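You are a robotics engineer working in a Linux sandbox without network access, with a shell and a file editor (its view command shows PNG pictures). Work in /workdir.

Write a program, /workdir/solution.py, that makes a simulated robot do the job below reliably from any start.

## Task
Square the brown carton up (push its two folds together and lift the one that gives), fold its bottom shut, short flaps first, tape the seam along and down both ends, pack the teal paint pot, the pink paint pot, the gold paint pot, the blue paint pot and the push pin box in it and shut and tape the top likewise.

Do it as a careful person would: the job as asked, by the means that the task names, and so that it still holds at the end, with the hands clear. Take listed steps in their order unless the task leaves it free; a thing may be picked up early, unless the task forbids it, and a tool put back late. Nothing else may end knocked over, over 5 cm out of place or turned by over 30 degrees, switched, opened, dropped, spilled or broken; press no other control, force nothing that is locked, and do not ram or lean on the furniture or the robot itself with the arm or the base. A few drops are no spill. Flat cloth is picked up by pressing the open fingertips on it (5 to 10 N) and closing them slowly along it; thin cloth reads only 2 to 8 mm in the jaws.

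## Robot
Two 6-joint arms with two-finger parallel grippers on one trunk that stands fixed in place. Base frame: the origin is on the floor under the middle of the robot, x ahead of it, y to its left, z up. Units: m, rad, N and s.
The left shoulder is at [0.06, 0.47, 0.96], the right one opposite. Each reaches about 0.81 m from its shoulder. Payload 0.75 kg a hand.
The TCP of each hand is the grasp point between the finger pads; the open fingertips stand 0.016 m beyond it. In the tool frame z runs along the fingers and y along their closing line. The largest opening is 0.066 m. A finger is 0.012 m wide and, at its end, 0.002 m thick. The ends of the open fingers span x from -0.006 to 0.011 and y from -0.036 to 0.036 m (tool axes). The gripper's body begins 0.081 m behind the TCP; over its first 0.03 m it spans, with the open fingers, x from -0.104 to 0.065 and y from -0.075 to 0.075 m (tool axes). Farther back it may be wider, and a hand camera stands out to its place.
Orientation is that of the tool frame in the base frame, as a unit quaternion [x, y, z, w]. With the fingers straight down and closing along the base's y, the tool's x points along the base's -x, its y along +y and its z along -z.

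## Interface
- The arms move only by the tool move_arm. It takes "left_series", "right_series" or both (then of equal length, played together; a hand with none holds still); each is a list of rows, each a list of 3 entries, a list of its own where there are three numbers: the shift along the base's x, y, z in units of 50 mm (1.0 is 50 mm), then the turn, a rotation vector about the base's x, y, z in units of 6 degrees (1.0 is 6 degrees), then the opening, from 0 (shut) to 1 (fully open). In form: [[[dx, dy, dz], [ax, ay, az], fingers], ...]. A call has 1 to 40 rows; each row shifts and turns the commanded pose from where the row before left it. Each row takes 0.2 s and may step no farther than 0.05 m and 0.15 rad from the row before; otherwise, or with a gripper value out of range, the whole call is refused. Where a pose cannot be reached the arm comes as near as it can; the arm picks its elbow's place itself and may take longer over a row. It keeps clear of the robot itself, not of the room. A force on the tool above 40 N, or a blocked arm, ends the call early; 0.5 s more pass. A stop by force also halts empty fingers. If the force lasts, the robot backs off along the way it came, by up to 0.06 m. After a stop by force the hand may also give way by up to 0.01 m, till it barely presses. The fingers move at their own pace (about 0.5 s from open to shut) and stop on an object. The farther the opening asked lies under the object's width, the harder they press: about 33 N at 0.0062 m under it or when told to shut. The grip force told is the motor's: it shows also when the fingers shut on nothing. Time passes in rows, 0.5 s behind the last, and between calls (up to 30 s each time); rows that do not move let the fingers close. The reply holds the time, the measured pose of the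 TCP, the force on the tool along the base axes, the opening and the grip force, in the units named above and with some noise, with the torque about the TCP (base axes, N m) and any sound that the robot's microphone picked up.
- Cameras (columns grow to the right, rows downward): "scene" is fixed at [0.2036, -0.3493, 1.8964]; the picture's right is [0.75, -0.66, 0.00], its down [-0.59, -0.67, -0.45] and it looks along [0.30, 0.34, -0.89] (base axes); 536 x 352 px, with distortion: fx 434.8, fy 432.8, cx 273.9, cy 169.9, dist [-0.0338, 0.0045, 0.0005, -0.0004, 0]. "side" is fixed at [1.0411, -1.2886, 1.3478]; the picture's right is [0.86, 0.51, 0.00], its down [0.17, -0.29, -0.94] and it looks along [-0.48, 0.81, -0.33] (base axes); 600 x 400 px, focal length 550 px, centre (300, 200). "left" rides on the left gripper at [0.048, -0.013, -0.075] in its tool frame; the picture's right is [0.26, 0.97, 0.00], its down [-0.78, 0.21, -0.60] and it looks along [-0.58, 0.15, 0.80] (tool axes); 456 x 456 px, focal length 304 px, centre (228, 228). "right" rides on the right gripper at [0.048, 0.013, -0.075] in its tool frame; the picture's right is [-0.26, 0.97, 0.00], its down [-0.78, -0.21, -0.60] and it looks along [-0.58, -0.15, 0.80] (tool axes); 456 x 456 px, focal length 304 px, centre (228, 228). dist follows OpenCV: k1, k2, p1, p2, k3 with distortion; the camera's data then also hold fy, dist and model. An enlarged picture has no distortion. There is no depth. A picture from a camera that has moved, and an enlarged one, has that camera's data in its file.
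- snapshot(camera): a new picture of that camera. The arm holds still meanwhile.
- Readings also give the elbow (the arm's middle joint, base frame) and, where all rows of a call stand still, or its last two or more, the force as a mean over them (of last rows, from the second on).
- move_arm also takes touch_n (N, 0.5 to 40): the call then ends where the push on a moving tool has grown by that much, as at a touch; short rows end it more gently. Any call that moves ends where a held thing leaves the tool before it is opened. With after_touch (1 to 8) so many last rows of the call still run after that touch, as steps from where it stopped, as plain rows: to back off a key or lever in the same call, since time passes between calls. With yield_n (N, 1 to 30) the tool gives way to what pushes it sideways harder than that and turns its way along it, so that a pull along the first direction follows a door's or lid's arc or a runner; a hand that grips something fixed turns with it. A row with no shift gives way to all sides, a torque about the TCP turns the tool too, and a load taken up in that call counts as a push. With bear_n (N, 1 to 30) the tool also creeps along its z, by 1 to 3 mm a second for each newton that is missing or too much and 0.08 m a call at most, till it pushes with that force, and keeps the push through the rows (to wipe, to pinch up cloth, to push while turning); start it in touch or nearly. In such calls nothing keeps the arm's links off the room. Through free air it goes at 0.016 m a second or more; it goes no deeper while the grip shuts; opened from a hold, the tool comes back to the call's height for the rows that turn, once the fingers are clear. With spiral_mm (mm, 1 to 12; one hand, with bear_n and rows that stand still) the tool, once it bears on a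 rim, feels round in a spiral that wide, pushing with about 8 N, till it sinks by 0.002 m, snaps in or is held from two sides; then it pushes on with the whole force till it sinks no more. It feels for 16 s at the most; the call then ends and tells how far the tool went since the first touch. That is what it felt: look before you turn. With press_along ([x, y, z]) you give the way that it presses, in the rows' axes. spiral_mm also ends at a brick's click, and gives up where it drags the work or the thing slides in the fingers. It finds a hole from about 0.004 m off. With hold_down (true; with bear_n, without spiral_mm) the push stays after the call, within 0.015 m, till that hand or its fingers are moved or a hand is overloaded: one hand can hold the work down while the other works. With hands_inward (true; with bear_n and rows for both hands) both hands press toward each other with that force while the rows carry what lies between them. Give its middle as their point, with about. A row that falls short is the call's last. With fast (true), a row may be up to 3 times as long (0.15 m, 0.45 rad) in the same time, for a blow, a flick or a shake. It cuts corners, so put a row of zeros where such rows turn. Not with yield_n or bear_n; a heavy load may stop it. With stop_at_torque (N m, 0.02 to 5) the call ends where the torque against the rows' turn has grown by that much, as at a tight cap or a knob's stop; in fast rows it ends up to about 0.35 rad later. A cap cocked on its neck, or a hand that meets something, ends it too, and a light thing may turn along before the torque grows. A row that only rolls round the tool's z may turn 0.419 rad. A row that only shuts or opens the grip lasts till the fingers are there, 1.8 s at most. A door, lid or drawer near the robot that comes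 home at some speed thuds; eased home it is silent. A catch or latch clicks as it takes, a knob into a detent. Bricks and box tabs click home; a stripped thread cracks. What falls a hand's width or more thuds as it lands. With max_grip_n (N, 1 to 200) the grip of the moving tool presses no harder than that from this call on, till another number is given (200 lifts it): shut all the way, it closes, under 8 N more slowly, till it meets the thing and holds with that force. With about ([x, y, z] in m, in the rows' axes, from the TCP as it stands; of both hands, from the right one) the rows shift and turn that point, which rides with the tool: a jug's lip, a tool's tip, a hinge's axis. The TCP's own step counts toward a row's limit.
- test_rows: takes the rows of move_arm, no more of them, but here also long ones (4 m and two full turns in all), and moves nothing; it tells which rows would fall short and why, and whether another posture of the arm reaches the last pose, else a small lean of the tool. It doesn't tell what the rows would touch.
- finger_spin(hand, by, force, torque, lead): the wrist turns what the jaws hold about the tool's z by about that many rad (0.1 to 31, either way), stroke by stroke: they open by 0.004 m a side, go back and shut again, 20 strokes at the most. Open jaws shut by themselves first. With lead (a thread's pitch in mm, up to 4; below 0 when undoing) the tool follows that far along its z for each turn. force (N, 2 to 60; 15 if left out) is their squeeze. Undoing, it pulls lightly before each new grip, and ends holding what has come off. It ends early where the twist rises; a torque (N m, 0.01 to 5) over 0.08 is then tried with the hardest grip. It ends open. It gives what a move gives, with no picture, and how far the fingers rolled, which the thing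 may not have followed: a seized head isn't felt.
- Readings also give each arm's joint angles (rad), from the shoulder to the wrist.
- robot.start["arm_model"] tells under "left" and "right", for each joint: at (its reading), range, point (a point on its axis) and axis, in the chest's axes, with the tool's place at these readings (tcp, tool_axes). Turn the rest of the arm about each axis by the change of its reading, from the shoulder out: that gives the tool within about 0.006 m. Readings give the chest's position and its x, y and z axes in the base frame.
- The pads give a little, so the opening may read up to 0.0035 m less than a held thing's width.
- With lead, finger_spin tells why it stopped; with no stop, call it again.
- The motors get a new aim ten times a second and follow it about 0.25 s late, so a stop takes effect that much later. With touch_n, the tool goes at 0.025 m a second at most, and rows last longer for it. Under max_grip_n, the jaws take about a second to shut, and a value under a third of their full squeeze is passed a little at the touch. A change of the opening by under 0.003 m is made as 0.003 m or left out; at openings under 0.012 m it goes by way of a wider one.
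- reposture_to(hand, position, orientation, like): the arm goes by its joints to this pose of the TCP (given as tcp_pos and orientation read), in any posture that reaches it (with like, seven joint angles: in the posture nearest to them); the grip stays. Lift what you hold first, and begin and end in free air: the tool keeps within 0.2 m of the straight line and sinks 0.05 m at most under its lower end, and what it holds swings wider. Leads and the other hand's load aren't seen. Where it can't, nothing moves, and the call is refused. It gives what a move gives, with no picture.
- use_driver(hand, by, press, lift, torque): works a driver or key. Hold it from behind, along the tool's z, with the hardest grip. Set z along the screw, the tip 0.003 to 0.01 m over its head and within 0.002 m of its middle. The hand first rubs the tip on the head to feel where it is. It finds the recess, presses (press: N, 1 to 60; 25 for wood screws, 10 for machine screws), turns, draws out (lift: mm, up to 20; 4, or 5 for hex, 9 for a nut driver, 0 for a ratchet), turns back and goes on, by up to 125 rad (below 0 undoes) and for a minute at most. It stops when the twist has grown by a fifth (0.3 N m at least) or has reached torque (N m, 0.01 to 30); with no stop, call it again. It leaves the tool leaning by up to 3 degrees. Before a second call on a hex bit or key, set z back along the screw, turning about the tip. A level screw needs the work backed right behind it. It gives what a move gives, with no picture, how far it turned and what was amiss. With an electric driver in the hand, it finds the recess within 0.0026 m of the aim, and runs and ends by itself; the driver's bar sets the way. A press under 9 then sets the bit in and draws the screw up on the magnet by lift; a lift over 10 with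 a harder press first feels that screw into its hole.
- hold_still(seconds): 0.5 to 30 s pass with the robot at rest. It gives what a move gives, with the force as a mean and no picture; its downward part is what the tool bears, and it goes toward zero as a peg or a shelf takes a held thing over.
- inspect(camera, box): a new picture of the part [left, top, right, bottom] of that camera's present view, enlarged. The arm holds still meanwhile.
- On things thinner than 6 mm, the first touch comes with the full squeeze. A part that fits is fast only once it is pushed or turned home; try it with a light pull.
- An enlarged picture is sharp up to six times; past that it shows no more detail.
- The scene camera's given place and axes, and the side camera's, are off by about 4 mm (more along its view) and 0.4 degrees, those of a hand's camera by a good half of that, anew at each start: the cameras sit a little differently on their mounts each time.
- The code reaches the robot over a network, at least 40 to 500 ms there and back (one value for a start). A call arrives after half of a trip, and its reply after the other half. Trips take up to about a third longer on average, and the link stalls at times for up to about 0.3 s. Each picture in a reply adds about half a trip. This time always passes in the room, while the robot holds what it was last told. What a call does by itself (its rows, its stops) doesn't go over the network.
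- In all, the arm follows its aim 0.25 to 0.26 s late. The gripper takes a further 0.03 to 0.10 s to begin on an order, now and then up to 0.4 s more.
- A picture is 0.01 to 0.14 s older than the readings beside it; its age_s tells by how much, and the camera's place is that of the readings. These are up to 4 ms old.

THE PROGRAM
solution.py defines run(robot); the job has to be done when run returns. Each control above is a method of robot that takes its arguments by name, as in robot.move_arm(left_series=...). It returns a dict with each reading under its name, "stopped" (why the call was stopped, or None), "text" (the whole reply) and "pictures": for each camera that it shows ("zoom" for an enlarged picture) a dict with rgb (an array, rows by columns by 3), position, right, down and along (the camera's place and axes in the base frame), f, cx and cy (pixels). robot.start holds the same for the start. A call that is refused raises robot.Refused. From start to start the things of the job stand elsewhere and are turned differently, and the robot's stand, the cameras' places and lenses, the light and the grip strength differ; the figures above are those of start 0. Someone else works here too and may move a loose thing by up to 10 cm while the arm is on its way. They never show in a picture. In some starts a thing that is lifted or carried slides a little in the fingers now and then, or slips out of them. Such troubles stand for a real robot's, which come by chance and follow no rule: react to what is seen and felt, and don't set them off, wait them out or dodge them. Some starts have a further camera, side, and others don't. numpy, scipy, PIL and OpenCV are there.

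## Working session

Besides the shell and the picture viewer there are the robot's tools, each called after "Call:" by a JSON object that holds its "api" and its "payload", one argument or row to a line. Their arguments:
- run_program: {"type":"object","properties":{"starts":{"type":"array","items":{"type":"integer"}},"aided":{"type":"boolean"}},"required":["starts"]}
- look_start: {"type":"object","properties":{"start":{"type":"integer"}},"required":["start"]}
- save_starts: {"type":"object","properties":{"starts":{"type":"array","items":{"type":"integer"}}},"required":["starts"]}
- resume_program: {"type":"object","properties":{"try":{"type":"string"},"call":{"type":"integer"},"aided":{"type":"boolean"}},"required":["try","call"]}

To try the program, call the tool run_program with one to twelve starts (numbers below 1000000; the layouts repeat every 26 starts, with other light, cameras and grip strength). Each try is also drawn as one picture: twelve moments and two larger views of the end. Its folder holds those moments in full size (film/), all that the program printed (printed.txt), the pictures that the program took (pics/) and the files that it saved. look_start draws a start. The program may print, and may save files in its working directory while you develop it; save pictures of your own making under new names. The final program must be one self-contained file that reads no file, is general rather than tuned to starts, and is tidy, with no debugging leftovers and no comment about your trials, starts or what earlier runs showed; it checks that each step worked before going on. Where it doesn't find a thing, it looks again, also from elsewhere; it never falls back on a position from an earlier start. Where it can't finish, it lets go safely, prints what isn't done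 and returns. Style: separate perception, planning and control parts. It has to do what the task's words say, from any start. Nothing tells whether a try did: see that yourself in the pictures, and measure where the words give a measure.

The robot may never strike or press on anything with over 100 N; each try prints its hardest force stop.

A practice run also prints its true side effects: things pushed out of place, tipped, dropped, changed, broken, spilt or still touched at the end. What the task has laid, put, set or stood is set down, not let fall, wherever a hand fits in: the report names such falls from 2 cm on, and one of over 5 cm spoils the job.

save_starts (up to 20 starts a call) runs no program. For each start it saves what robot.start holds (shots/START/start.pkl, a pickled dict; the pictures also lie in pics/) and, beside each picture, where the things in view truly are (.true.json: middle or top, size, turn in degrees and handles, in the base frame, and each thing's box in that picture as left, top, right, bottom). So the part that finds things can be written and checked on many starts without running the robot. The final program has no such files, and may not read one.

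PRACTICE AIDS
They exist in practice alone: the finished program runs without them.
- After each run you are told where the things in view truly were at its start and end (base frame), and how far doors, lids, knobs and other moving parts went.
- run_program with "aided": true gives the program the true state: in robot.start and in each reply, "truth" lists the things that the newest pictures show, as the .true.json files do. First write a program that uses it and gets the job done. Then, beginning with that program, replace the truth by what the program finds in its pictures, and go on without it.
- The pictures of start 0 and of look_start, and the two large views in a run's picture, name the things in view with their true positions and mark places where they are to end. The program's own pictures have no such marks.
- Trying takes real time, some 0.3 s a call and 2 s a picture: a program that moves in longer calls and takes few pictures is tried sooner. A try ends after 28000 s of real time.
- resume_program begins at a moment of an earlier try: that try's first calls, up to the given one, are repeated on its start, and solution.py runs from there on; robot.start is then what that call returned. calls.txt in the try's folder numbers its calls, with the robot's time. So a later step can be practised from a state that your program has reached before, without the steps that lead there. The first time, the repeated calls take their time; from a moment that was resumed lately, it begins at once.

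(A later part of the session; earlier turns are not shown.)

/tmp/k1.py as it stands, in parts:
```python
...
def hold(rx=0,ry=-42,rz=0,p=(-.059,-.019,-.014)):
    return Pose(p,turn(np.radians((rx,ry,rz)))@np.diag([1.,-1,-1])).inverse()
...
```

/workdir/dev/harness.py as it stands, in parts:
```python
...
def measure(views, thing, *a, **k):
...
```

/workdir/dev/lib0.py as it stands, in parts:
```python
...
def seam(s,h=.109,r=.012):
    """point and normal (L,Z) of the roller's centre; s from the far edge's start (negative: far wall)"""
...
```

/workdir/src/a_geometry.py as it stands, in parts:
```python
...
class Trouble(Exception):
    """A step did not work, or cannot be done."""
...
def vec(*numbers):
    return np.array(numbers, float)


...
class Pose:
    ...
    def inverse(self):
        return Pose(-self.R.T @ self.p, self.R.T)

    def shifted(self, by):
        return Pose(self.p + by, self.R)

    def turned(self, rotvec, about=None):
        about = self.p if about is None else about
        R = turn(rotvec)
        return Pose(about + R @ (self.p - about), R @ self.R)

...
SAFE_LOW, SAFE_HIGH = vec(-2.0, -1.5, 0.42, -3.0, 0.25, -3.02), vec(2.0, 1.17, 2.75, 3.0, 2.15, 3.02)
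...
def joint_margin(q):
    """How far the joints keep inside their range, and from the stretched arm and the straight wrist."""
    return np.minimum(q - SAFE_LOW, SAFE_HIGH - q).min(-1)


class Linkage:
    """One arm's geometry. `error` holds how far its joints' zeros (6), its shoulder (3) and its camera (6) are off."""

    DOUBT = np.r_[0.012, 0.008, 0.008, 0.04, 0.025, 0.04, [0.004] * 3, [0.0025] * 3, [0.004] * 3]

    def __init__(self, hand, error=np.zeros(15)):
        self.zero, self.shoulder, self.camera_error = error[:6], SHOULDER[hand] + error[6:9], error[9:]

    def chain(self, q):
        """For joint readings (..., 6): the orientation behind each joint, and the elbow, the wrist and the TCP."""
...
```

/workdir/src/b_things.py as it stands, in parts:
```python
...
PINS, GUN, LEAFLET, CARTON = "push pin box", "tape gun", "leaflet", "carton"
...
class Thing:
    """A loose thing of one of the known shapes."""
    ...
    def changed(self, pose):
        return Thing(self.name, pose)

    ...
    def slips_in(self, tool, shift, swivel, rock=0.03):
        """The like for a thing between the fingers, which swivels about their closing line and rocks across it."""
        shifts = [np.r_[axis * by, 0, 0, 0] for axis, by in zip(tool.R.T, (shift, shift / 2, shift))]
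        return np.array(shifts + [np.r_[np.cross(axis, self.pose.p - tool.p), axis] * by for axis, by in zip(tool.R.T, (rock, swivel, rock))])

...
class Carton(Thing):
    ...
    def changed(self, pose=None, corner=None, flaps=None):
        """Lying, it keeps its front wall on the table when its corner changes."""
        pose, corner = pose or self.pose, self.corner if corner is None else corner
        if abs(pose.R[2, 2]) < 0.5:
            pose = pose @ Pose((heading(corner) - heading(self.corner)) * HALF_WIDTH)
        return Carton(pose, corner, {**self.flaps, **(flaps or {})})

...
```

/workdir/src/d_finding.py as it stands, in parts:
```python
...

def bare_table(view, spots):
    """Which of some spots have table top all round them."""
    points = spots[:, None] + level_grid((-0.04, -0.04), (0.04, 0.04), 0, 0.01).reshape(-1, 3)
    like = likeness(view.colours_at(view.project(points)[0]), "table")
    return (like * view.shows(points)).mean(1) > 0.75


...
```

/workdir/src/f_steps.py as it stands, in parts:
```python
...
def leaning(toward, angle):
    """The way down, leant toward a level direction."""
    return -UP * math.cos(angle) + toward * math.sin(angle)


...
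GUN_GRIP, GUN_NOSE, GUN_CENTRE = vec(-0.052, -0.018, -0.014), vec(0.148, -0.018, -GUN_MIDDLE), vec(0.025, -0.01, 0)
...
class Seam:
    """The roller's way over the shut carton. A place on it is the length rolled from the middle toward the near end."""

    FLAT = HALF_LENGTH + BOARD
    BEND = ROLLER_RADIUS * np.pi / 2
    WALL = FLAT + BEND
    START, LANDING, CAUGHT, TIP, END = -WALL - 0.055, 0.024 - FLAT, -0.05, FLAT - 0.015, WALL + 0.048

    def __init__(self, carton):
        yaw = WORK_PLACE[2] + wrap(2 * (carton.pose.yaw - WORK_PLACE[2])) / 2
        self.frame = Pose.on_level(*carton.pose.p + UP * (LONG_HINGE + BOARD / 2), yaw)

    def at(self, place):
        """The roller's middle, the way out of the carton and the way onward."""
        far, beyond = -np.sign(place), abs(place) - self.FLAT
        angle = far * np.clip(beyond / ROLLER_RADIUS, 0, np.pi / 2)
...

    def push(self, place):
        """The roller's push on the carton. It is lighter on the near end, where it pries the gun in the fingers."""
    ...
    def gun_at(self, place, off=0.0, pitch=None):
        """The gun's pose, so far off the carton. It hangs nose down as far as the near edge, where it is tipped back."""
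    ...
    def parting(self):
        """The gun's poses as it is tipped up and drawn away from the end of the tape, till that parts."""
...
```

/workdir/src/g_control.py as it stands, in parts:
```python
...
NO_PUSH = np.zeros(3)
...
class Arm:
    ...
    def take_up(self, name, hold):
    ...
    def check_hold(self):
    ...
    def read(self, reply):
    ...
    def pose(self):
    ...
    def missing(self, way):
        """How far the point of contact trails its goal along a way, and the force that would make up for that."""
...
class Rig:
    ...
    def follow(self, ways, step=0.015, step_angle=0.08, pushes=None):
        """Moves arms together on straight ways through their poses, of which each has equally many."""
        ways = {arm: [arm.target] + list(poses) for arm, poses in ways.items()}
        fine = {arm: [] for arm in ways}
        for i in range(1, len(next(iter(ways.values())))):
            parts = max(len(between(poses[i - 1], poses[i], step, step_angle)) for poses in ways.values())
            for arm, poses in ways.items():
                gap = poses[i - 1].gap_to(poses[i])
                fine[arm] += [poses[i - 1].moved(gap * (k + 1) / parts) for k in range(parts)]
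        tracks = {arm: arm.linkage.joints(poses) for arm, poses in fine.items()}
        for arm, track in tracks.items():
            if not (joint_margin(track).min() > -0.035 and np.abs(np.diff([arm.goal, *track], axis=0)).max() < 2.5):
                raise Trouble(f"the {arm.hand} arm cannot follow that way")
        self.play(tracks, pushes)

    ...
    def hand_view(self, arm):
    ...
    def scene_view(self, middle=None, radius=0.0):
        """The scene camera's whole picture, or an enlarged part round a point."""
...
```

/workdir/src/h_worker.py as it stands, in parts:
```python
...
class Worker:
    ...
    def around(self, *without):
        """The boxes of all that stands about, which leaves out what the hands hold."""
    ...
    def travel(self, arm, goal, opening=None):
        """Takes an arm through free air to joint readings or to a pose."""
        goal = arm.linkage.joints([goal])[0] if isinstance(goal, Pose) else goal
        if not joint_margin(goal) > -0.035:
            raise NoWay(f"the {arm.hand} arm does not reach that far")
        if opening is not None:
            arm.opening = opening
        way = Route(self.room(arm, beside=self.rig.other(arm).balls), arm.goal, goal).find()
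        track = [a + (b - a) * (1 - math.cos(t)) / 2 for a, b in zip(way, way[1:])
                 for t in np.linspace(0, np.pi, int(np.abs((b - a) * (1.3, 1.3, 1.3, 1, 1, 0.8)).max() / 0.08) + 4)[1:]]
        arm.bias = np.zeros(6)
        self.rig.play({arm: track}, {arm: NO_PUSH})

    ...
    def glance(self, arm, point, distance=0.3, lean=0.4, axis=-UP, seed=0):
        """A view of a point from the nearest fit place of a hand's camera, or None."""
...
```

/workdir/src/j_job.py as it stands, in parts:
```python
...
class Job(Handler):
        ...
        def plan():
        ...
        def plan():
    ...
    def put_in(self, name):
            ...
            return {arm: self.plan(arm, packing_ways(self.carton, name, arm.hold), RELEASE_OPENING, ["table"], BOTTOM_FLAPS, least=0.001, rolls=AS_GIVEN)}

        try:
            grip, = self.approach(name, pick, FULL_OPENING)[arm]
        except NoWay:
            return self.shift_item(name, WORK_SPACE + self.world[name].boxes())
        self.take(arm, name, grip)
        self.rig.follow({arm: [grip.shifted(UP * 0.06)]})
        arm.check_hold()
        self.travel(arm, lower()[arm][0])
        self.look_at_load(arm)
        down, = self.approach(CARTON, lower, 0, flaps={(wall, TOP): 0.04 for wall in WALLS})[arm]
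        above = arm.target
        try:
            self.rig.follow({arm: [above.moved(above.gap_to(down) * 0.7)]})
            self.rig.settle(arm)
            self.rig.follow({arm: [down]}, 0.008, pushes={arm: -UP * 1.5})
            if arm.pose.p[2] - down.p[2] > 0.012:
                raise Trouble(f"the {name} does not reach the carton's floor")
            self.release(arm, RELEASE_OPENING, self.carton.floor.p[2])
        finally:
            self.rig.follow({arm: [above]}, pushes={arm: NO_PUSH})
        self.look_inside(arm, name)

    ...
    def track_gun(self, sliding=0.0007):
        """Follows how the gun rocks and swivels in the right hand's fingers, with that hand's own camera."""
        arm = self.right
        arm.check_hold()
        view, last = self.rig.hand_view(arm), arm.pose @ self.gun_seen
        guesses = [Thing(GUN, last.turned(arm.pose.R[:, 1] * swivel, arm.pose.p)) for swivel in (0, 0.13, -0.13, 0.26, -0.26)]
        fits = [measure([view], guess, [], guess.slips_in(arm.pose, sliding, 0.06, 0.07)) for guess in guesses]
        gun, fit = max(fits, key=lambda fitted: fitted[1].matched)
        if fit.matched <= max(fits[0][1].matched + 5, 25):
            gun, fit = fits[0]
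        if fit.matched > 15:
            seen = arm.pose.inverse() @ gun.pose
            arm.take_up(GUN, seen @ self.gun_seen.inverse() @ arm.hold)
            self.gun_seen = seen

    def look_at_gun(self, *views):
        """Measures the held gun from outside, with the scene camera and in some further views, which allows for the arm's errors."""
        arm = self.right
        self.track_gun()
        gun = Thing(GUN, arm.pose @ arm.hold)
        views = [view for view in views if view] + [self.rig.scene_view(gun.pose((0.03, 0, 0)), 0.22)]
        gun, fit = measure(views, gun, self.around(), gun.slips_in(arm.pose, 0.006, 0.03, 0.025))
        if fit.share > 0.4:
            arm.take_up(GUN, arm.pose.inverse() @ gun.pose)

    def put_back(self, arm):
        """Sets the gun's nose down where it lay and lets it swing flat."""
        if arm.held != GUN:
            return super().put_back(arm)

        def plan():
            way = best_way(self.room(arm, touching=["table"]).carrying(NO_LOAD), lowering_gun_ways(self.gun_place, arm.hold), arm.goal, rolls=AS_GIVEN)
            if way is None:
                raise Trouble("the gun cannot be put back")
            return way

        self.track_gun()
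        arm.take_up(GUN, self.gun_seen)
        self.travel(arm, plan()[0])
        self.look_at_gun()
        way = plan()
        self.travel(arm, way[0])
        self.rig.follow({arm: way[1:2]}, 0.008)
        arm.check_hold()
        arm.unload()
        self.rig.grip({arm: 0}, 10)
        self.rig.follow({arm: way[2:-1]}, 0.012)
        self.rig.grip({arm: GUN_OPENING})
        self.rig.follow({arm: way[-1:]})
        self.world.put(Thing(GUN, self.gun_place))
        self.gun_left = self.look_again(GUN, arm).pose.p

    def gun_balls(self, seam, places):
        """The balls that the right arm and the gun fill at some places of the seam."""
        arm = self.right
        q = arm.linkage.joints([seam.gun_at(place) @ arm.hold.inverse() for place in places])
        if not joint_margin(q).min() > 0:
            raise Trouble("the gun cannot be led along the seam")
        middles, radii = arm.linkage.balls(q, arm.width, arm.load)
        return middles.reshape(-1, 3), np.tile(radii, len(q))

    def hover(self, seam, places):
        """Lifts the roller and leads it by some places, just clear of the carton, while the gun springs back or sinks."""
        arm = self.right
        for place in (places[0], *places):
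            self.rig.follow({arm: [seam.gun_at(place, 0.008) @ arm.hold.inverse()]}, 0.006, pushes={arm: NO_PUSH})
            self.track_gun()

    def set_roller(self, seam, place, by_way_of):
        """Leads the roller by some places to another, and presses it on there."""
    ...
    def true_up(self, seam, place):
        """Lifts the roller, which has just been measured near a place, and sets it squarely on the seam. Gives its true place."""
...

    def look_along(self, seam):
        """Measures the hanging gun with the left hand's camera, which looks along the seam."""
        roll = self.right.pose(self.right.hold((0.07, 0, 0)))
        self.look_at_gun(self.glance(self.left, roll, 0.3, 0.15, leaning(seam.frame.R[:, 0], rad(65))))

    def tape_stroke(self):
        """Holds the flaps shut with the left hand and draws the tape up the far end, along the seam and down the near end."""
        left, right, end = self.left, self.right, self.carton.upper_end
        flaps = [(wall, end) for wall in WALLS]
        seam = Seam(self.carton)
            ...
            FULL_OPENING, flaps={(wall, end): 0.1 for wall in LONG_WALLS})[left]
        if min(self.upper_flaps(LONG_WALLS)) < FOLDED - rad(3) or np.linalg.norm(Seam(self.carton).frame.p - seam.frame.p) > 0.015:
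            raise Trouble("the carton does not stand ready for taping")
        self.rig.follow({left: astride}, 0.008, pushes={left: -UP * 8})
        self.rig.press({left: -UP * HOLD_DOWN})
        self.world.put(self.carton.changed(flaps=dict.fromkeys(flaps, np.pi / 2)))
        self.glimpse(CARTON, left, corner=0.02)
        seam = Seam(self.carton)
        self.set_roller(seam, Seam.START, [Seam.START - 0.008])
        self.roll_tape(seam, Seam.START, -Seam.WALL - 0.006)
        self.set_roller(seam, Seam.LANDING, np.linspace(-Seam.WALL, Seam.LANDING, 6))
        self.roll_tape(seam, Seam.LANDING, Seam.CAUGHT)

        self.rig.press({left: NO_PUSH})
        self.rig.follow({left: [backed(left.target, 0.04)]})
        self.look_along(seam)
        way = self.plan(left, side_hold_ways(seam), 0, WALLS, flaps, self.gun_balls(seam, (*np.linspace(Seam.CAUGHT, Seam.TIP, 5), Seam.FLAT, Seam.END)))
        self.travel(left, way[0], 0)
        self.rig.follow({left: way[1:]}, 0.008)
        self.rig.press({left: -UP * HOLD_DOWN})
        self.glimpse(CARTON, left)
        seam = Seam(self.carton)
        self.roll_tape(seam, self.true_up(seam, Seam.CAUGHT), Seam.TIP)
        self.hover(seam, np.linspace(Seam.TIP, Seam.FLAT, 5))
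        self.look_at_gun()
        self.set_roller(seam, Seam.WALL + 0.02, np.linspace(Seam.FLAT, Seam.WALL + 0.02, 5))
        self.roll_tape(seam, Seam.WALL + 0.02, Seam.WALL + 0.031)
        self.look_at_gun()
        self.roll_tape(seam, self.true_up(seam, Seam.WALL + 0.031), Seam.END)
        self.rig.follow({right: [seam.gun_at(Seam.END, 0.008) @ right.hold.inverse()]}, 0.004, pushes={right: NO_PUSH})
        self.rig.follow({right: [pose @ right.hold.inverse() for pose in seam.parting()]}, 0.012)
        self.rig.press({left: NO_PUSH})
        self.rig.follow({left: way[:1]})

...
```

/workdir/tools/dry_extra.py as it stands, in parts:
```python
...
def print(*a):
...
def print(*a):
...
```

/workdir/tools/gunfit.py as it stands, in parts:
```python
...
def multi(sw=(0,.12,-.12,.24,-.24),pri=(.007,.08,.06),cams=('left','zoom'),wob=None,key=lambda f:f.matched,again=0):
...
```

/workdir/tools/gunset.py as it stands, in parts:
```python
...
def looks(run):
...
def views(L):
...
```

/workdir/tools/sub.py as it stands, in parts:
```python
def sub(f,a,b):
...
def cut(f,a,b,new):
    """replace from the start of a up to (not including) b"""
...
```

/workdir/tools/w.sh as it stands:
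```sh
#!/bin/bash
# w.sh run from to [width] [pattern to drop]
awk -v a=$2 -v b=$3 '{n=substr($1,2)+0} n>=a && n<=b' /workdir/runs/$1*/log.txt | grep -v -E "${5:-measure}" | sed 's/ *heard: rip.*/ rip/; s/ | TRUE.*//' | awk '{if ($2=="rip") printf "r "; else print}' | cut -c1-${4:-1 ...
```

```bash
cd /workdir; tools/w.sh 138_start57 920 948 150 'measure|redness'; echo; tools/w.sh 138_start57 1168 1240 150 'measure|redness'
```

```text
#921      tape 52 -1 11 19 | T -54 2 11 psi -5 C 422 -54 150 sw 0.6/-0.3 grip -14/14
r #928 gun seen None | hold -61.0 -14.2 -21.4 rot 8.2 -35.8 -3.6 EST -62.0 -21.9 -21.7 rot 3.3 -34.8 -0.1
#934 > set_roller   
#935      tape 49 -1 17 19 | T -52 1 15 psi -5 C 422 -54 150 sw 0.5/-0.4 grip -14/14
#937      tape 49 2 19 19 | T -52 -6 17 psi -5 C 422 -54 150 sw 1.3/0.1 grip -16/16
#939      tape 50 2 14 19 | T -51 0 12 psi -5 C 422 -54 150 sw 0.4/0.1 grip -15/15
r #941      tape 31 -2 11 19 | T -34 1 12 psi -5 C 422 -54 150 sw 0.3/-0.5 grip -13/13
#943      tape 16 -1 11 19 | T -19 -0 11 psi -6 C 422 -54 150 sw 0.2/-0.3 grip -14/14
r #945      tape -1 -1 11 19 | T -0 -0 11 psi -6 C 422 -54 150 sw 0.4/-0.4 grip -15/14
r #947      tape -15 -1 12 19 | T 12 0 12 psi -7 C 422 -54 150 sw 0.4/-0.1 grip -15/13
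#948 trouble with taping the seam: the right arm cannot follow that way
#948 > back_off 

r #1171 gun seen None | hold -60.9 -14.8 -20.8 rot 7.0 -36.2 -4.0 EST -61.6 -22.1 -21.7 rot 2.9 -35.2 -0.1
#1177 > set_roller   
#1178      tape 51 -1 16 19 | T -52 -1 14 psi -5 C 425 -56 151 sw 0.4/-0.8 grip -16/15
#1180      tape 51 2 20 19 | T -52 -5 18 psi -5 C 425 -56 151 sw 1.4/-0.1 grip -17/16
#1182      tape 50 2 14 19 | T -51 -5 12 psi -5 C 425 -56 151 sw 1.1/0.2 grip -16/16
r #1184      tape 34 1 11 19 | T -32 0 12 psi -5 C 425 -56 151 sw 0.4/-0.3 grip -16/15
#1186      tape 17 -1 12 19 | T -19 -1 12 psi -5 C 425 -56 151 sw 0.5/-0.4 grip -15/15
r #1188      tape -0 -0 10 19 | T 0 -1 12 psi -5 C 425 -56 151 sw 0.4/-0.4 grip -16/15
r #1190      tape -17 -0 13 19 | T 14 -1 12 psi -7 C 425 -56 151 sw 0.5/-0.4 grip -15/15
r #1192      tape -34 -1 12 19 | T 31 -1 11 psi -8 C 425 -56 151 sw 0.4/-0.3 grip -15/14
r #1194      tape -51 -1 12 19 | T 50 0 11 psi -8 C 425 -56 151 sw 0.7/-0.5 grip -15/14
r #1196      tape -67 -0 11 19 | T 65 0 12 psi -9 C 425 -56 151 sw 0.7/-0.1 grip -14/14
r #1198      tape -83 2 13 19 | T 82 -0 11 psi -9 C 425 -56 151 sw 0.8/0.1 grip -15/15
r #1200      tape -92 1 11 19 | T 89 -1 11 psi -10 C 425 -56 151 sw 0.7/-0.0 grip -15/15
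#1202      tape -90 -1 18 19 | T 88 -1 17 psi -10 C 425 -56 151 sw 0.8/-0.4 grip -14/14
#1204      tape -88 -2 18 19 | T 86 0 18 psi -10 C 425 -56 151 sw 1.2/-0.5 grip -14/14
#1206      tape -96 0 21 19 | T 105 -11 17 psi -21 C 425 -56 151 sw 3.5/-0.2 grip -15/15
#1208      tape -100 2 23 19 | T 99 -11 22 psi -38 C 425 -56 151 sw 3.7/0.2 grip -14/15
#1210      tape -103 0 22 19 | T 101 -10 23 psi -53 C 425 -56 151 sw 3.8/0.2 grip -13/13
#1212      tape -106 1 23 19 | T 105 -10 25 psi -68 C 425 -56 151 sw 3.5/-0.0 grip -13/15
#1215 gun seen None | hold -60.3 -18.1 -22.6 rot 5.7 -35.1 1.3 EST -60.3 -21.6 -18.9 rot 3.8 -32.1 4.4
#1215 > set_roller   
#1216      tape -108 3 23 19 | T 101 -7 27 psi -69 C 425 -56 151 sw 2.9/0.2 grip -12/16
#1218      tape -107 2 23 19 | T 102 -6 24 psi -68 C 425 -56 151 sw 2.9/0.1 grip -11/15
#1220      tape -121 1 19 19 | T 116 -4 21 psi -68 C 425 -56 151 sw 2.7/0.2 grip -10/14
#1222      tape -126 1 4 19 | T 121 -4 5 psi -68 C 425 -56 151 sw 2.5/0.0 grip -11/15
#1224      tape -127 2 -5 19 | T 123 -5 -4 psi -68 C 425 -56 151 sw 2.7/0.1 grip -11/15
#1226      tape -127 2 -15 19 | T 123 -6 -14 psi -68 C 425 -56 151 sw 2.6/0.1 grip -11/15
#1228      tape -120 0 -18 20 | T 124 24 -26 psi -66 C 425 -56 151 sw -7.4/-0.1 grip -8/14
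#1230      tape -119 1 -29 20 | T 123 23 -37 psi -65 C 425 -56 151 sw -7.2/-0.1 grip -9/15
#1233 gun seen None | hold -62.4 -18.6 -22.6 rot -5.7 -24.4 6.8 EST -58.4 -20.8 -18.8 rot 3.9 -32.0 4.5
#1233 > set_roller   
#1234      tape -127 3 -24 20 | T 131 20 -33 psi -65 C 425 -57 151 sw -7.2/0.1 grip -11/16
#1236      tape -128 3 -24 20 | T 130 20 -31 psi -66 C 425 -57 151 sw -6.8/0.2 grip -10/16
#1238      tape -119 1 -28 20 | T 123 23 -37 psi -65 C 425 -57 151 sw -7.2/-0.0 grip -9/14
#1240      tape -120 -0 -43 20 | T 124 24 -52 psi -65 C 425 -57 151 sw -7.4/-0.1 grip -8/14
```

```bash
cd /workdir; cat > /tmp/a.py <<'E'
import glob,re
for d in sorted(glob.glob('runs/138*')):
    L=open(d+'/log.txt').read().split('\n'); T=[]
    for l in L:
        m=re.match(r'#(\d+) +tape (\S+) (\S+) (\S+) \S+ \| T (\S+) (\S+) (\S+) psi (\S+) C \S+ \S+ (\S+) sw (\S+)/',l)
        if m:
            v=[float(x) for x in m.groups()]; s=-1 if abs(v[8])>90 else 1
            T.append((v[0],v[1],v[2],v[3],s*v[4],s*v[5],v[6],v[7],v[9]))
    out=[]
    for i in range(1,len(T)-1):
        a,b=T[i-1],T[i]
        if a[7]<-55 and -26<a[3]<-12 and a[1]<-123 and b[1]-a[1]>5 and T[i-2][3]-a[3]>4:
            out.append('#%d hov(%d %d %d) d(%d %d %d)'%(a[0],a[4],a[5],a[6],b[4]-a[4],b[5]-a[5],b[6]-a[6]))
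    print(d[-2:],' '.join(out))
E
python3 /tmp/a.py
```

```text
52 
53 #381 hov(-124 2 -21) d(5 -5 -8) #563 hov(-122 2 -18) d(4 -6 -9) #746 hov(-122 0 -19) d(5 -5 -7)
54 #379 hov(-127 4 -25) d(9 -2 -3) #965 hov(-133 3 -26) d(10 -2 -9)
55 #416 hov(-126 18 -14) d(5 -2 -9) #595 hov(-129 16 -14) d(6 -3 -9) #1207 hov(-128 -1 -17) d(6 -4 -17)
56 
57 #442 hov(-123 4 -16) d(0 -30 -14) #1226 hov(-123 6 -14) d(-1 -30 -12)
58 #388 hov(-128 -3 -16) d(7 -4 -9) #929 hov(-127 -3 -17) d(5 -4 -11)
59 #429 hov(-129 2 -19) d(9 -12 -15) #639 hov(-127 5 -17) d(9 -10 -17) #848 hov(-129 4 -17) d(11 -11 -15)
60 #420 hov(-123 4 -22) d(5 -6 -10)
62 #401 hov(-129 10 -23) d(10 -6 -10) #1015 hov(-133 12 -24) d(9 -7 -11)
64 
65 #423 hov(-129 3 -20) d(10 -7 -12) #634 hov(-127 2 -19) d(8 -10 -14) #846 hov(-124 6 -12) d(5 -9 -15) #1414 hov(-130 7 -12) d(5 -6 -18)
```

```bash
cd /workdir; cat tools/gunset.py; cat tools/sub.py; sed -n 1,219p src/e_planning.py
```

```text
exec(open('/workdir/tools/dv.py').read())
import re
def holdof(v): return Pose(vec(*v[:3])/1e3,turn(np.radians(v[3:6]))@np.diag([1.,-1,-1])).inverse()
def looks(run):
    P=Past(run,'bottom'); out=[]; n=0; car=None; prior=None
    for l in P.log:
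        if '> tape_stroke' in l: n=0
        if '> put_back' in l: n=9
        m=re.match(r'#(\d+)\s+tape .* C (\S+) (\S+) (\S+)',l)
        if m: car=[float(x) for x in m.groups()[1:]]
        m=re.match(r'#(\d+)\s+measure .*EST corner (\S+) (.*)front (\S+) (\S+) (\S+) yaw (\S+)',l)
        if m: est=m.groups()
        m=re.match(r'#(\d+) gun (seen None|taken \S+) \| hold (.*) rot (.*) EST (.*) rot (.*)',l)
        if m:
            c=int(m.group(1)); t=[float(x) for x in (m.group(3)+' '+m.group(4)).split()]; e=[float(x) for x in (m.group(5)+' '+m.group(6)).split()]
            if 'seen' in m.group(2):
                fl={}
                for w,en,a in re.findall(r'(\w)([TB])=(\S+)',est[2]): fl[{x[0]:x for x in WALLS}[w],BOTTOM if en=='B' else TOP]=rad(float(a))
                top=float(est[5])<820; yaw=rad(float(est[6]))
                f=Pose.on_level(*vec(*map(float,est[3:6]))/1e3,yaw)@Pose(R=turn_about(0,np.pi*top))
                carton=Carton(f@Pose(EY*HALF_WIDTH),np.pi/2).changed(flaps=fl)
                if n in(1,2,3): carton=carton.changed(flaps={(w,carton.upper_end):np.pi/2 for w in WALLS})
                out.append(dict(run=run,call=c,kind=n,true=holdof(t),est=holdof(e),P=P,carton=carton)); n+=1
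    return out
def views(L):
    P=L['P']; c=L['call']; V={P.cam(k):P.view(k) for k in P.pics if c-2<=k<=c}; P.at(c); P.job.world.things[CARTON]=L['carton']; return V,P.job.right.pose
def sub(f,a,b):
    f=f if '/' in f else __import__('glob').glob(f'/workdir/src/{f}*.py')[0]
    s=open(f).read(); assert s.count(a)==1,(f,a[:60],s.count(a)); open(f,'w').write(s.replace(a,b))
def cut(f,a,b,new):
    """replace from the start of a up to (not including) b"""
    f=f if '/' in f else __import__('glob').glob(f'/workdir/src/{f}*.py')[0]
    s=open(f).read(); assert s.count(a)==1,(f,a[:60],s.count(a)); i=s.index(a); j=s.index(b,i+1) if b else len(s); open(f,'w').write(s[:i]+new+s[j:])
def add(f,new):
    f=__import__('glob').glob(f'/workdir/src/{f}*.py')[0]; open(f,'a').write(new)


# ======================================================================================
# Planning: where an arm may go
# ======================================================================================

def between(start, end, step=0.02, step_angle=0.1):
    """Poses on the straight way from one pose (left out) to another."""
    gap = start.gap_to(end)
    count = max(1, math.ceil(max(np.linalg.norm(gap[:3]) / step, np.linalg.norm(gap[3:]) / step_angle) - 1e-6))
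    return [start.moved(gap * (i + 1) / count) for i in range(count)]


def through(poses, step=0.02, step_angle=0.1):
    """Poses on the straight ways through a row of poses."""
    return [poses[0]] + [p for a, b in zip(poses, poses[1:]) for p in between(a, b, step, step_angle)]


def ball_gap(one, other):
    """The least distance between two sets of balls (middles, radii); the middles may have leading axes."""
    squares = ((one[0] ** 2).sum(-1)[..., :, None] + (other[0] ** 2).sum(-1)[..., None, :]
               - 2 * one[0] @ np.swapaxes(other[0], -1, -2))
    return (np.sqrt(np.maximum(squares, 0)) - one[1][:, None] - other[1]).min((-1, -2))


class World:
    """What is known of the table and the things on it."""

    def __init__(self):
        self.table, self.things, self.packed = USUAL_TABLE, {}, set()

    def __getitem__(self, name):
        return self.things[name]

    def put(self, thing):
        """Notes where a thing is. What is packed goes along with the carton."""
        for name in self.packed if thing.name == CARTON else ():
            self.things[name] = self[name].changed(thing.pose @ self[CARTON].pose.inverse() @ self[name].pose)
        self.things[thing.name] = thing
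        return thing

    def boxes(self, *without):
        table = Box.between("table", Pose(), (0.1, -1, self.table - 0.2), (1.2, 1, self.table))
        return [DECK, table] + [box for name, thing in self.things.items() if name not in without
                                for box in thing.boxes() if box.name not in without]


class Room:
    """What one arm, with its opening and its load, has to keep clear of.

    The fingers and the load may meet the boxes whose names are in `touching`.
    """

    def __init__(self, linkage, opening, boxes, other_arm=None, load=NO_LOAD, touching=()):
        self.linkage, self.opening, self.load, self.other_arm = linkage, opening, load, other_arm
        self.boxes = Boxes(boxes)
        self.touched = np.array([box.name in touching for box in self.boxes.list], bool)

    def carrying(self, load):
        room = copy.copy(self)
        room.load = load
        return room

    def balls(self, q):
        return self.linkage.balls(q, self.opening, self.load)

    def clearance(self, q):
        """The least gap at each set of joint readings."""
        middles, radii = self.balls(q)
        gaps = self.boxes.distance(middles) - radii[:, None]
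        gaps[..., :FINGER_BALLS + len(self.load), self.touched] = np.inf
        least = gaps.min((-1, -2))
        hand, upper = FINGER_BALLS + len(self.load) + len(PALM_BALLS), len(UPPER_ARM_BALLS)
        least = np.minimum(least, ball_gap((middles[..., :hand, :], radii[:hand]), (middles[..., -upper:, :], radii[-upper:])))
        if self.other_arm is not None:
            least = np.minimum(least, ball_gap((middles, radii), self.other_arm) - 0.005)
        return least


class Route:
    """A search for a clear way between two sets of joint angles."""

    WEIGHT = vec(1.0, 1.0, 0.8, 0.45, 0.45, 0.3)

    def __init__(self, room, start, goal, margin=0.035):
        self.room, self.start, self.goal, self.margin = room, start, goal, margin
        self.ends = [(q, float(room.clearance(q)) - 0.002) for q in (start, goal)]
        self.random = np.random.default_rng(0)

    @staticmethod
    def span(a, b):
        return np.linalg.norm((a - b) * Route.WEIGHT, axis=-1)

    def is_clear(self, a, b):
        """Near the two ends less than the full margin will do, as they may lie close to things."""
        q = np.linspace(a, b, int(self.span(a, b) / 0.035) + 2)
        needed = np.minimum.reduce([np.full(len(q), self.margin)] + [gap + 0.06 * self.span(q, end) for end, gap in self.ends])
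        return all(np.all(self.room.clearance(q[k::3]) >= needed[k::3]) for k in range(min(3, len(q))))

    def find(self):
        if self.is_clear(self.start, self.goal):
            return [self.start, self.goal]
        trees = [[(self.start, None)], [(self.goal, None)]]
        low = np.maximum(np.minimum(self.start, self.goal) - 0.7, SAFE_LOW)
        high = np.minimum(np.maximum(self.start, self.goal) + 0.7, SAFE_HIGH)
        for attempt in range(1500):
            growing, waiting = trees[attempt % 2], trees[1 - attempt % 2]
            if not self.grow(growing, self.random.uniform(low, high), self.random.uniform(0.08, 0.5)):
                continue
            if self.grow(waiting, growing[-1][0], np.inf):
                return self.shortened(self.branch(trees[0])[::-1] + self.branch(trees[1])[1:])
        raise Trouble("no clear way for the arm")

    def grow(self, tree, toward, longest):
        spans = self.span(np.array([q for q, _ in tree]), toward)
        near = int(spans.argmin())
        q = tree[near][0] + (toward - tree[near][0]) * min(1, longest / max(spans[near], 1e-9))
        clear = self.is_clear(tree[near][0], q)
        if clear:
            tree.append((q, near))
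        return clear

    @staticmethod
    def branch(tree):
        out, at = [], len(tree) - 1
        while at is not None:
            out.append(tree[at][0])
            at = tree[at][1]
        return out

    def shortened(self, way):
        for _ in range(2):
            way = [way[0]] + [q for a, b in zip(way, way[1:]) for q in np.linspace(a, b, 4)[1:]]
            short, at = [way[0]], 0
            while at < len(way) - 1:
                at = next((k for k in range(len(way) - 1, at + 1, -1) if self.is_clear(way[at], way[k])), at + 1)
                short.append(way[at])
            way = short[::-1]
        return way


AS_GIVEN = (Pose(),)
EITHER_ROLL = (Pose(-EX * 0.003), Pose(EX * 0.003, turn_about(2, np.pi)))    # the fingertips lie a little off the TCP


def ranked_ways(room, ways, start, least, rolls, count):
    """Of some ways (cost, poses), those that the arm can follow with most room at least cost: (score, poses), best first.

    Each is tried with each roll of the tool; one that begins near the joint readings `start` is preferred.
    """
    ranked = []
    for (cost, poses), roll in itertools.product(sorted(ways, key=lambda way: way[0]), rolls):
        bar = ranked[-1][0] if len(ranked) == count else -np.inf
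        if 2 - cost <= bar:
            break
        way = [pose @ roll for pose in poses]
        q = room.linkage.track(way)
        if q is not None:
            q = room.linkage.track(through(way, 0.025, 0.2))
        if q is None:
            continue
        score = min(joint_margin(q).min() / 0.25, 1) - cost - (0 if start is None else 0.15 * min(Route.span(start, q[0]), 1))
        gap = -np.inf
        if score + min(room.clearance(q[-1:])[0] / 0.02, 1) > bar:
            gap = room.clearance(q).min()
        if gap >= least:
            ranked = sorted(ranked + [(score + min(gap / 0.02, 1), way)], key=lambda entry: -entry[0])[:count]
    return ranked


def best_way(room, ways, start, least=0.003, rolls=EITHER_ROLL):
    return next((way for _, way in ranked_ways(room, ways, start, least, rolls, 1)), None)


def best_pair(rooms, ways, starts, least=0.003, rolls=EITHER_ROLL):
    """Like best_way, for two arms that follow their ways together and have to keep apart."""
    options = [[(score, way, room.balls(room.linkage.joints(way))) for score, way in ranked_ways(room, own, start, least, rolls, 64)]
               for room, own, start in zip(rooms, ways, starts)]
    best, top = None, -np.inf
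    for one, other in itertools.product(*options):
        gap = ball_gap(one[2], other[2]).min() if one[0] + other[0] + 1 > top else -np.inf
        if gap > 0.012 and one[0] + other[0] + min(gap / 0.03, 1) > top:
            best, top = (one[1], other[1]), one[0] + other[0] + min(gap / 0.03, 1)
    return best


def filling(boxes):
    """Balls (x, y, z, radius) that fill boxes."""
    balls = []
    for box in boxes:
        radius = np.clip(box.half.min(), 0.008, 0.014)
        inset = np.maximum(box.half - radius, 0)
        points = np.array(list(itertools.product(*(np.linspace(-h, h, math.ceil(h / radius * 0.9) + 1) for h in inset))))
        if box.drum:
            points[:, :2] /= np.maximum(np.linalg.norm(points[:, :2], axis=1, keepdims=True) / inset[0], 1)
        balls += [(*point, radius) for point in box.pose(points)]
    return np.array(balls)


def viewpoints(room, mount, point, distance, count, lean=0.55, axis=-UP, seed=0):
    """Joint readings, drawn at random, at which a hand's camera has a point well in view."""
    random = np.random.default_rng(seed)
    poses = []
    for _ in range(count):
        aside = random.normal(size=3)
        along = unit(axis + (aside - axis * (aside @ axis)) * lean)
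        camera = Pose(point - along * distance * random.uniform(0.88, 1.12), tool_axes(along, random.normal(size=3)) @ turn((-0.33, 0, 0)))
        poses.append(camera @ mount.inverse())
    q = room.linkage.joints(poses)
    q = q[joint_margin(q) > 0.08]
    return q[room.clearance(q) > 0.04] if len(q) else q


def spread_out(q, count, start):
    """So many of the joint readings, as unlike each other as can be, in a short order from the start."""
    chosen = [q[np.abs(q[:, 3]).argmax()]]
    while len(chosen) < count:
        chosen.append(q[np.min([np.linalg.norm((q - c) * (2, 1, 1, 1, 1, 0.4), axis=1) for c in chosen], 0).argmax()])
    return min(itertools.permutations(chosen), key=lambda order: np.abs(np.diff([start, *order], axis=0)).max(1).sum())
```

```bash
cd /workdir; cp -r src old/src_138; cat > /tmp/a.py <<'E'
exec(open('/workdir/tools/gunfit.py').read())
for d in sorted(glob.glob('runs/138*')):
    run=d[5:]
    if not glob.glob(d+'/cp_bottom*'): continue
    for L in [L for L in looks(run) if L['kind']>=9][:3]:
        V,tool=views(L); true=tool@L['true']; A=L['P'].job.around(GUN)
        old=tool@L['est']; out=[]
        for start in (old,true.turned(tool.R@vec(.1,.2,-.05),tool.p)):
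            g,info=multi()(V,Thing(GUN,start),A,tool); out.append(f"{((g.pose(GUN_NOSE)-true(GUN_NOSE))*1e3).round()} {info}")
        print(run[-2:],L['call'],'old',((old(GUN_NOSE)-true(GUN_NOSE))*1e3).round(),*out)
E
OMP_NUM_THREADS=1 python3 /tmp/a.py
```

```text
53 405 old [-13.   1. -14.] [1. 7. 4.] 0.81 63/79 [ 0. 18.  9.] 0.71 53/76
53 587 old [-18.   4. -18.] [ 1.  4. -2.] 1.00 45/45 [ 1. 17.  5.] 0.93 42/47
53 769 old [-14.  31. -19.] [ 1. 27. -4.] 0.75 6/8 [ 2. 21. -5.] 0.88 7/8
54 403 old [-0.  1. 10.] [-5.  2.  5.] 0.75 68/92 [-1.  6.  8.] 0.69 66/96
54 987 old [ 2. -1. 12.] [-2.  1.  7.] 0.77 69/91 [-0.  9. 11.] 0.66 61/91
55 440 old [ 17. -17.  30.] [10. -5. 12.] 0.68 77/118 [ 2. 19. 18.] 0.64 69/112
55 619 old [16.  4. 24.] [ 6.  4. 12.] 0.74 84/116 [ 3. 11. 11.] 0.67 76/114
55 1229 old [ 3. -1.  4.] [ 3. -1.  5.] 0.85 68/80 [ 7. 10.  8.] 0.63 50/79
56 395 old [-28.  28. -17.] [ 2. 19. 13.] 0.49 34/75 [12. 16. 10.] 0.32 24/75
57 466 old [  3. -12.   0.] [  2. -11.  -0.] 0.69 75/115 [-1. 15. 11.] 0.73 79/116
57 956 old [-5.  3. -0.] [-4.  6. -3.] 0.67 66/98 [-1.  9. -4.] 0.67 66/99
57 1080 old [-1. -0.  3.] [-1.  4.  1.] 0.73 71/97 [ 2. 11. -0.] 0.62 62/100
58 410 old [ 6.  1. 11.] [ 4.  2. 10.] 0.76 76/99 [ 7. 11. 11.] 0.66 64/96
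58 951 old [1. 5. 6.] [-1.  5.  5.] 0.83 79/95 [ 5. 10.  9.] 0.70 67/95
59 453 old [-9.  3. -1.] [-10.   4.  -3.] 0.74 67/94 [ 1.  4. 11.] 0.48 45/102
59 663 old [ 12. -10.  23.] [1. 0. 9.] 0.70 64/97 [ 0.  8. 13.] 0.60 56/93
59 872 old [ 15. -15.  30.] [-2. -3.  5.] 0.66 61/96 [ 0.  9. 14.] 0.59 57/96
60 442 old [ 4.  6. 14.] [-1.  5. 11.] 0.80 77/96 [ 2. 13. 13.] 0.68 65/96
60 1028 old [-5.  4.  4.] [-7.  5.  5.] 0.80 76/96 [ 0. 11.  8.] 0.72 69/96
62 423 old [6. 4. 9.] [4. 3. 6.] 0.83 75/95 [5. 6. 7.] 0.72 65/94
62 1037 old [7. 3. 8.] [6. 2. 6.] 0.80 72/95 [ 9. 12. 14.] 0.57 51/93
65 445 old [2. 9. 5.] [-3.  8.  0.] 0.81 76/94 [3. 8. 3.] 0.68 68/102
65 658 old [12.  2. 11.] [6. 4. 7.] 0.82 74/92 [6. 7. 9.] 0.80 73/92
65 870 old [12.  1. 12.] [11.  1. 12.] 0.76 74/99 [ 9. 13. 15.] 0.64 59/93
```

```bash
cd /workdir; PYTHONPATH=tools python3 - <<'E'
from sub import *
sub('a','''class Linkage:
''','''def attainable(q):
    """Whether the joints get there if need be, without the margins that are kept in planning."""
    return bool(np.all((q > SAFE_LOW - (0.035, 0.035, 0.035, 0.035, 0.17, 0.035)) & (q < SAFE_HIGH + 0.035)))


class Linkage:
''')
sub('g','if not (joint_margin(track).min() > -0.035 and','if not (attainable(track) and')
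sub('h','if not joint_margin(goal) > -0.035:','if not attainable(goal):')
sub('j','if not joint_margin(q).min() > 0:','if not attainable(q):')
sub('d','''def bare_table(''','''def swivelled_fits(views, gun, tool, around, *doubts):
    """Fits of the gun in a hand, starting from how it is thought to lie and from swivels in the fingers either way."""
    guesses = [gun.changed(gun.pose.turned(tool.R[:, 1] * swivel, tool.p)) for swivel in (0, 0.125, -0.125, 0.25, -0.25)]
    return [measure(views, guess, around, guess.slips_in(tool, *doubts)) for guess in guesses]


def bare_table(''')
cut('j','        view, last = self.rig.hand_view(arm), arm.pose @ self.gun_seen','        gun, fit = max(fits, key=lambda fitted: fitted[1].matched)\n        if fit.matched <=',
'''        fits = swivelled_fits([self.rig.hand_view(arm)], Thing(GUN, arm.pose @ self.gun_seen), arm.pose, [], sliding, 0.06, 0.07)
''')
cut('j','''        self.track_gun()
        gun = Thing(GUN, arm.pose @ arm.hold)''','    def put_back','''        arm.check_hold()
        gun = Thing(GUN, arm.pose @ arm.hold)
        views = [view for view in views if view] + [self.rig.scene_view(gun.pose((0.03, 0, 0)), 0.22)]
        gun, fit = max(swivelled_fits(views, gun, arm.pose, self.around(), 0.007, 0.08, 0.06), key=lambda fitted: fitted[1].matched)
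        if fit.matched > 40:
            arm.take_up(GUN, arm.pose.inverse() @ gun.pose)

    def watch_gun(self, place):
        """Keeps up with the gun at a place of the seam. From the near edge on, the hand's camera has the laid tape behind it."""
        if place < Seam.FLAT:
            self.track_gun()
        else:
            self.look_at_gun()

''')
sub('j','''        self.track_gun()
        arm.take_up(GUN, self.gun_seen)
        self.travel(arm, plan()[0])''','''        self.look_at_gun()
        self.travel(arm, plan()[0])''')
cut('j','    def hover(self','    def look_along','''    def lead_gun(self, seam, place, off, step, push=NO_PUSH):
        self.rig.follow({self.right: [seam.gun_at(place, off) @ self.right.hold.inverse()]}, step, pushes={self.right: push})

    def hover(self, seam, places):
        """Lifts the roller and leads it by some places, just clear of the carton, while the gun springs back or sinks."""
        for place in (places[0], *places):
            self.lead_gun(seam, place, 0.008, 0.006)
            self.watch_gun(place)

    def roll_tape(self, seam, start, end):
        """Presses the roller on a face of the carton and draws it along, step by step from where it is found to be.

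        What the cameras miss of the gun's hold is corrected by where the face lies. A roller that has
        strayed from the seam is lifted and set on it again.
        """
        arm, pull, aside, sunk, place = self.right, 1.0, 0.0, 0.0, start
        (origin, outward, onward), across = seam.at(start), seam.frame.R[:, 1]
        self.lead_gun(seam, start, 0, 0.003, seam.push(start))
        for _ in range(int((end - start) / 0.008) + 6):
            self.watch_gun(place)
            gone = arm.pose(arm.contact) - origin
            arm.take_up(GUN, arm.hold.shifted(-outward @ arm.pose.R * (gone @ outward)))
            sunk -= gone @ outward
            if sunk > 0.035:
                raise Trouble("the carton gives way under the roller")
            if abs(gone @ across) > 0.006:
                self.lead_gun(seam, place, 0.014, 0.006)
                self.lead_gun(seam, place, 0, 0.003, seam.push(start))
                continue
            place = max(place, start + gone @ onward)
            if place > end - 0.004:
                return
            self.lead_gun(seam, min(place + 0.016, end), 0, 0.008, onward * pull + across * aside + seam.push(start))
            pull = np.clip(pull + 0.4 * arm.missing(onward)[1], 0, 6)
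            aside = np.clip(aside + 0.4 * arm.missing(across)[1], -2.5, 2.5)
        raise Trouble("the gun sticks")

''')
sub('j','''        roll = self.right.pose(self.right.hold((0.07, 0, 0)))
        self.look_at_gun(self.glance(self.left, roll, 0.3, 0.15, leaning(seam.frame.R[:, 0], rad(65))))
''','''        roll = self.right.pose(self.right.hold((0.07, 0, 0)))
        view = self.glance(self.left, roll, 0.3, 0.15, leaning(seam.frame.R[:, 0], rad(65)))
        self.track_gun()
        if view is not None:
            view.wobble = 0.015
        self.look_at_gun(view)
''')
sub('j','''        self.set_roller(seam, Seam.START, [Seam.START - 0.008])
''','''        self.hover(seam, [Seam.START - 0.008])
''')
sub('j','''        self.set_roller(seam, Seam.LANDING, np.linspace(-Seam.WALL, Seam.LANDING, 6))
''','''        self.hover(seam, np.linspace(-Seam.WALL, Seam.LANDING, 6))
''')
cut('j','        self.roll_tape(seam, self.true_up(seam, Seam.CAUGHT), Seam.TIP)','        self.rig.follow({right: [pose @ right.hold.inverse() for pose in seam.parting()]}','''        self.roll_tape(seam, Seam.CAUGHT, Seam.TIP)
        self.hover(seam, [*np.linspace(Seam.TIP, Seam.FLAT, 5), Seam.FLAT + Seam.BEND / 2, Seam.DOWN])
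        self.roll_tape(seam, Seam.DOWN, Seam.END)
        self.lead_gun(seam, Seam.END, 0.012, 0.004)
''')
sub('f','START, LANDING, CAUGHT, TIP, END = -WALL - 0.055, 0.024 - FLAT, -0.05, FLAT - 0.015, WALL + 0.048','START, LANDING, CAUGHT, TIP, DOWN, END = -WALL - 0.055, 0.024 - FLAT, -0.05, FLAT - 0.015, WALL + 0.007, WALL + 0.048')
E
sed -n '/def tape_stroke/,/def tape_holds/p' src/j_job.py
```

```text
    def tape_stroke(self):
        """Holds the flaps shut with the left hand and draws the tape up the far end, along the seam and down the near end."""
        left, right, end = self.left, self.right, self.carton.upper_end
        flaps = [(wall, end) for wall in WALLS]
        seam = Seam(self.carton)
        self.travel(right, seam.gun_at(Seam.START, 0.045).shifted(UP * 0.02) @ right.hold.inverse())
        self.look_along(seam)
        astride = self.approach(CARTON, lambda: {left: self.plan(
            left, astride_ways(Seam(self.carton)), FULL_OPENING, WALLS, flaps, self.gun_balls(Seam(self.carton), (Seam.START, -0.12, Seam.CAUGHT)))},
            FULL_OPENING, flaps={(wall, end): 0.1 for wall in LONG_WALLS})[left]
        if min(self.upper_flaps(LONG_WALLS)) < FOLDED - rad(3) or np.linalg.norm(Seam(self.carton).frame.p - seam.frame.p) > 0.015:
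            raise Trouble("the carton does not stand ready for taping")
        self.rig.follow({left: astride}, 0.008, pushes={left: -UP * 8})
        self.rig.press({left: -UP * HOLD_DOWN})
        self.world.put(self.carton.changed(flaps=dict.fromkeys(flaps, np.pi / 2)))
        self.glimpse(CARTON, left, corner=0.02)
        seam = Seam(self.carton)
        self.hover(seam, [Seam.START - 0.008])
        self.roll_tape(seam, Seam.START, -Seam.WALL - 0.006)
        self.hover(seam, np.linspace(-Seam.WALL, Seam.LANDING, 6))
        self.roll_tape(seam, Seam.LANDING, Seam.CAUGHT)

        self.rig.press({left: NO_PUSH})
        self.rig.follow({left: [backed(left.target, 0.04)]})
        self.look_along(seam)
        way = self.plan(left, side_hold_ways(seam), 0, WALLS, flaps, self.gun_balls(seam, (*np.linspace(Seam.CAUGHT, Seam.TIP, 5), Seam.FLAT, Seam.END)))
        self.travel(left, way[0], 0)
        self.rig.follow({left: way[1:]}, 0.008)
        self.rig.press({left: -UP * HOLD_DOWN})
        self.glimpse(CARTON, left)
        seam = Seam(self.carton)
        self.roll_tape(seam, Seam.CAUGHT, Seam.TIP)
        self.hover(seam, [*np.linspace(Seam.TIP, Seam.FLAT, 5), Seam.FLAT + Seam.BEND / 2, Seam.DOWN])
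        self.roll_tape(seam, Seam.DOWN, Seam.END)
        self.lead_gun(seam, Seam.END, 0.012, 0.004)
        self.rig.follow({right: [pose @ right.hold.inverse() for pose in seam.parting()]}, 0.012)
        self.rig.press({left: NO_PUSH})
        self.rig.follow({left: way[:1]})

    def tape_holds(self, arm):
```

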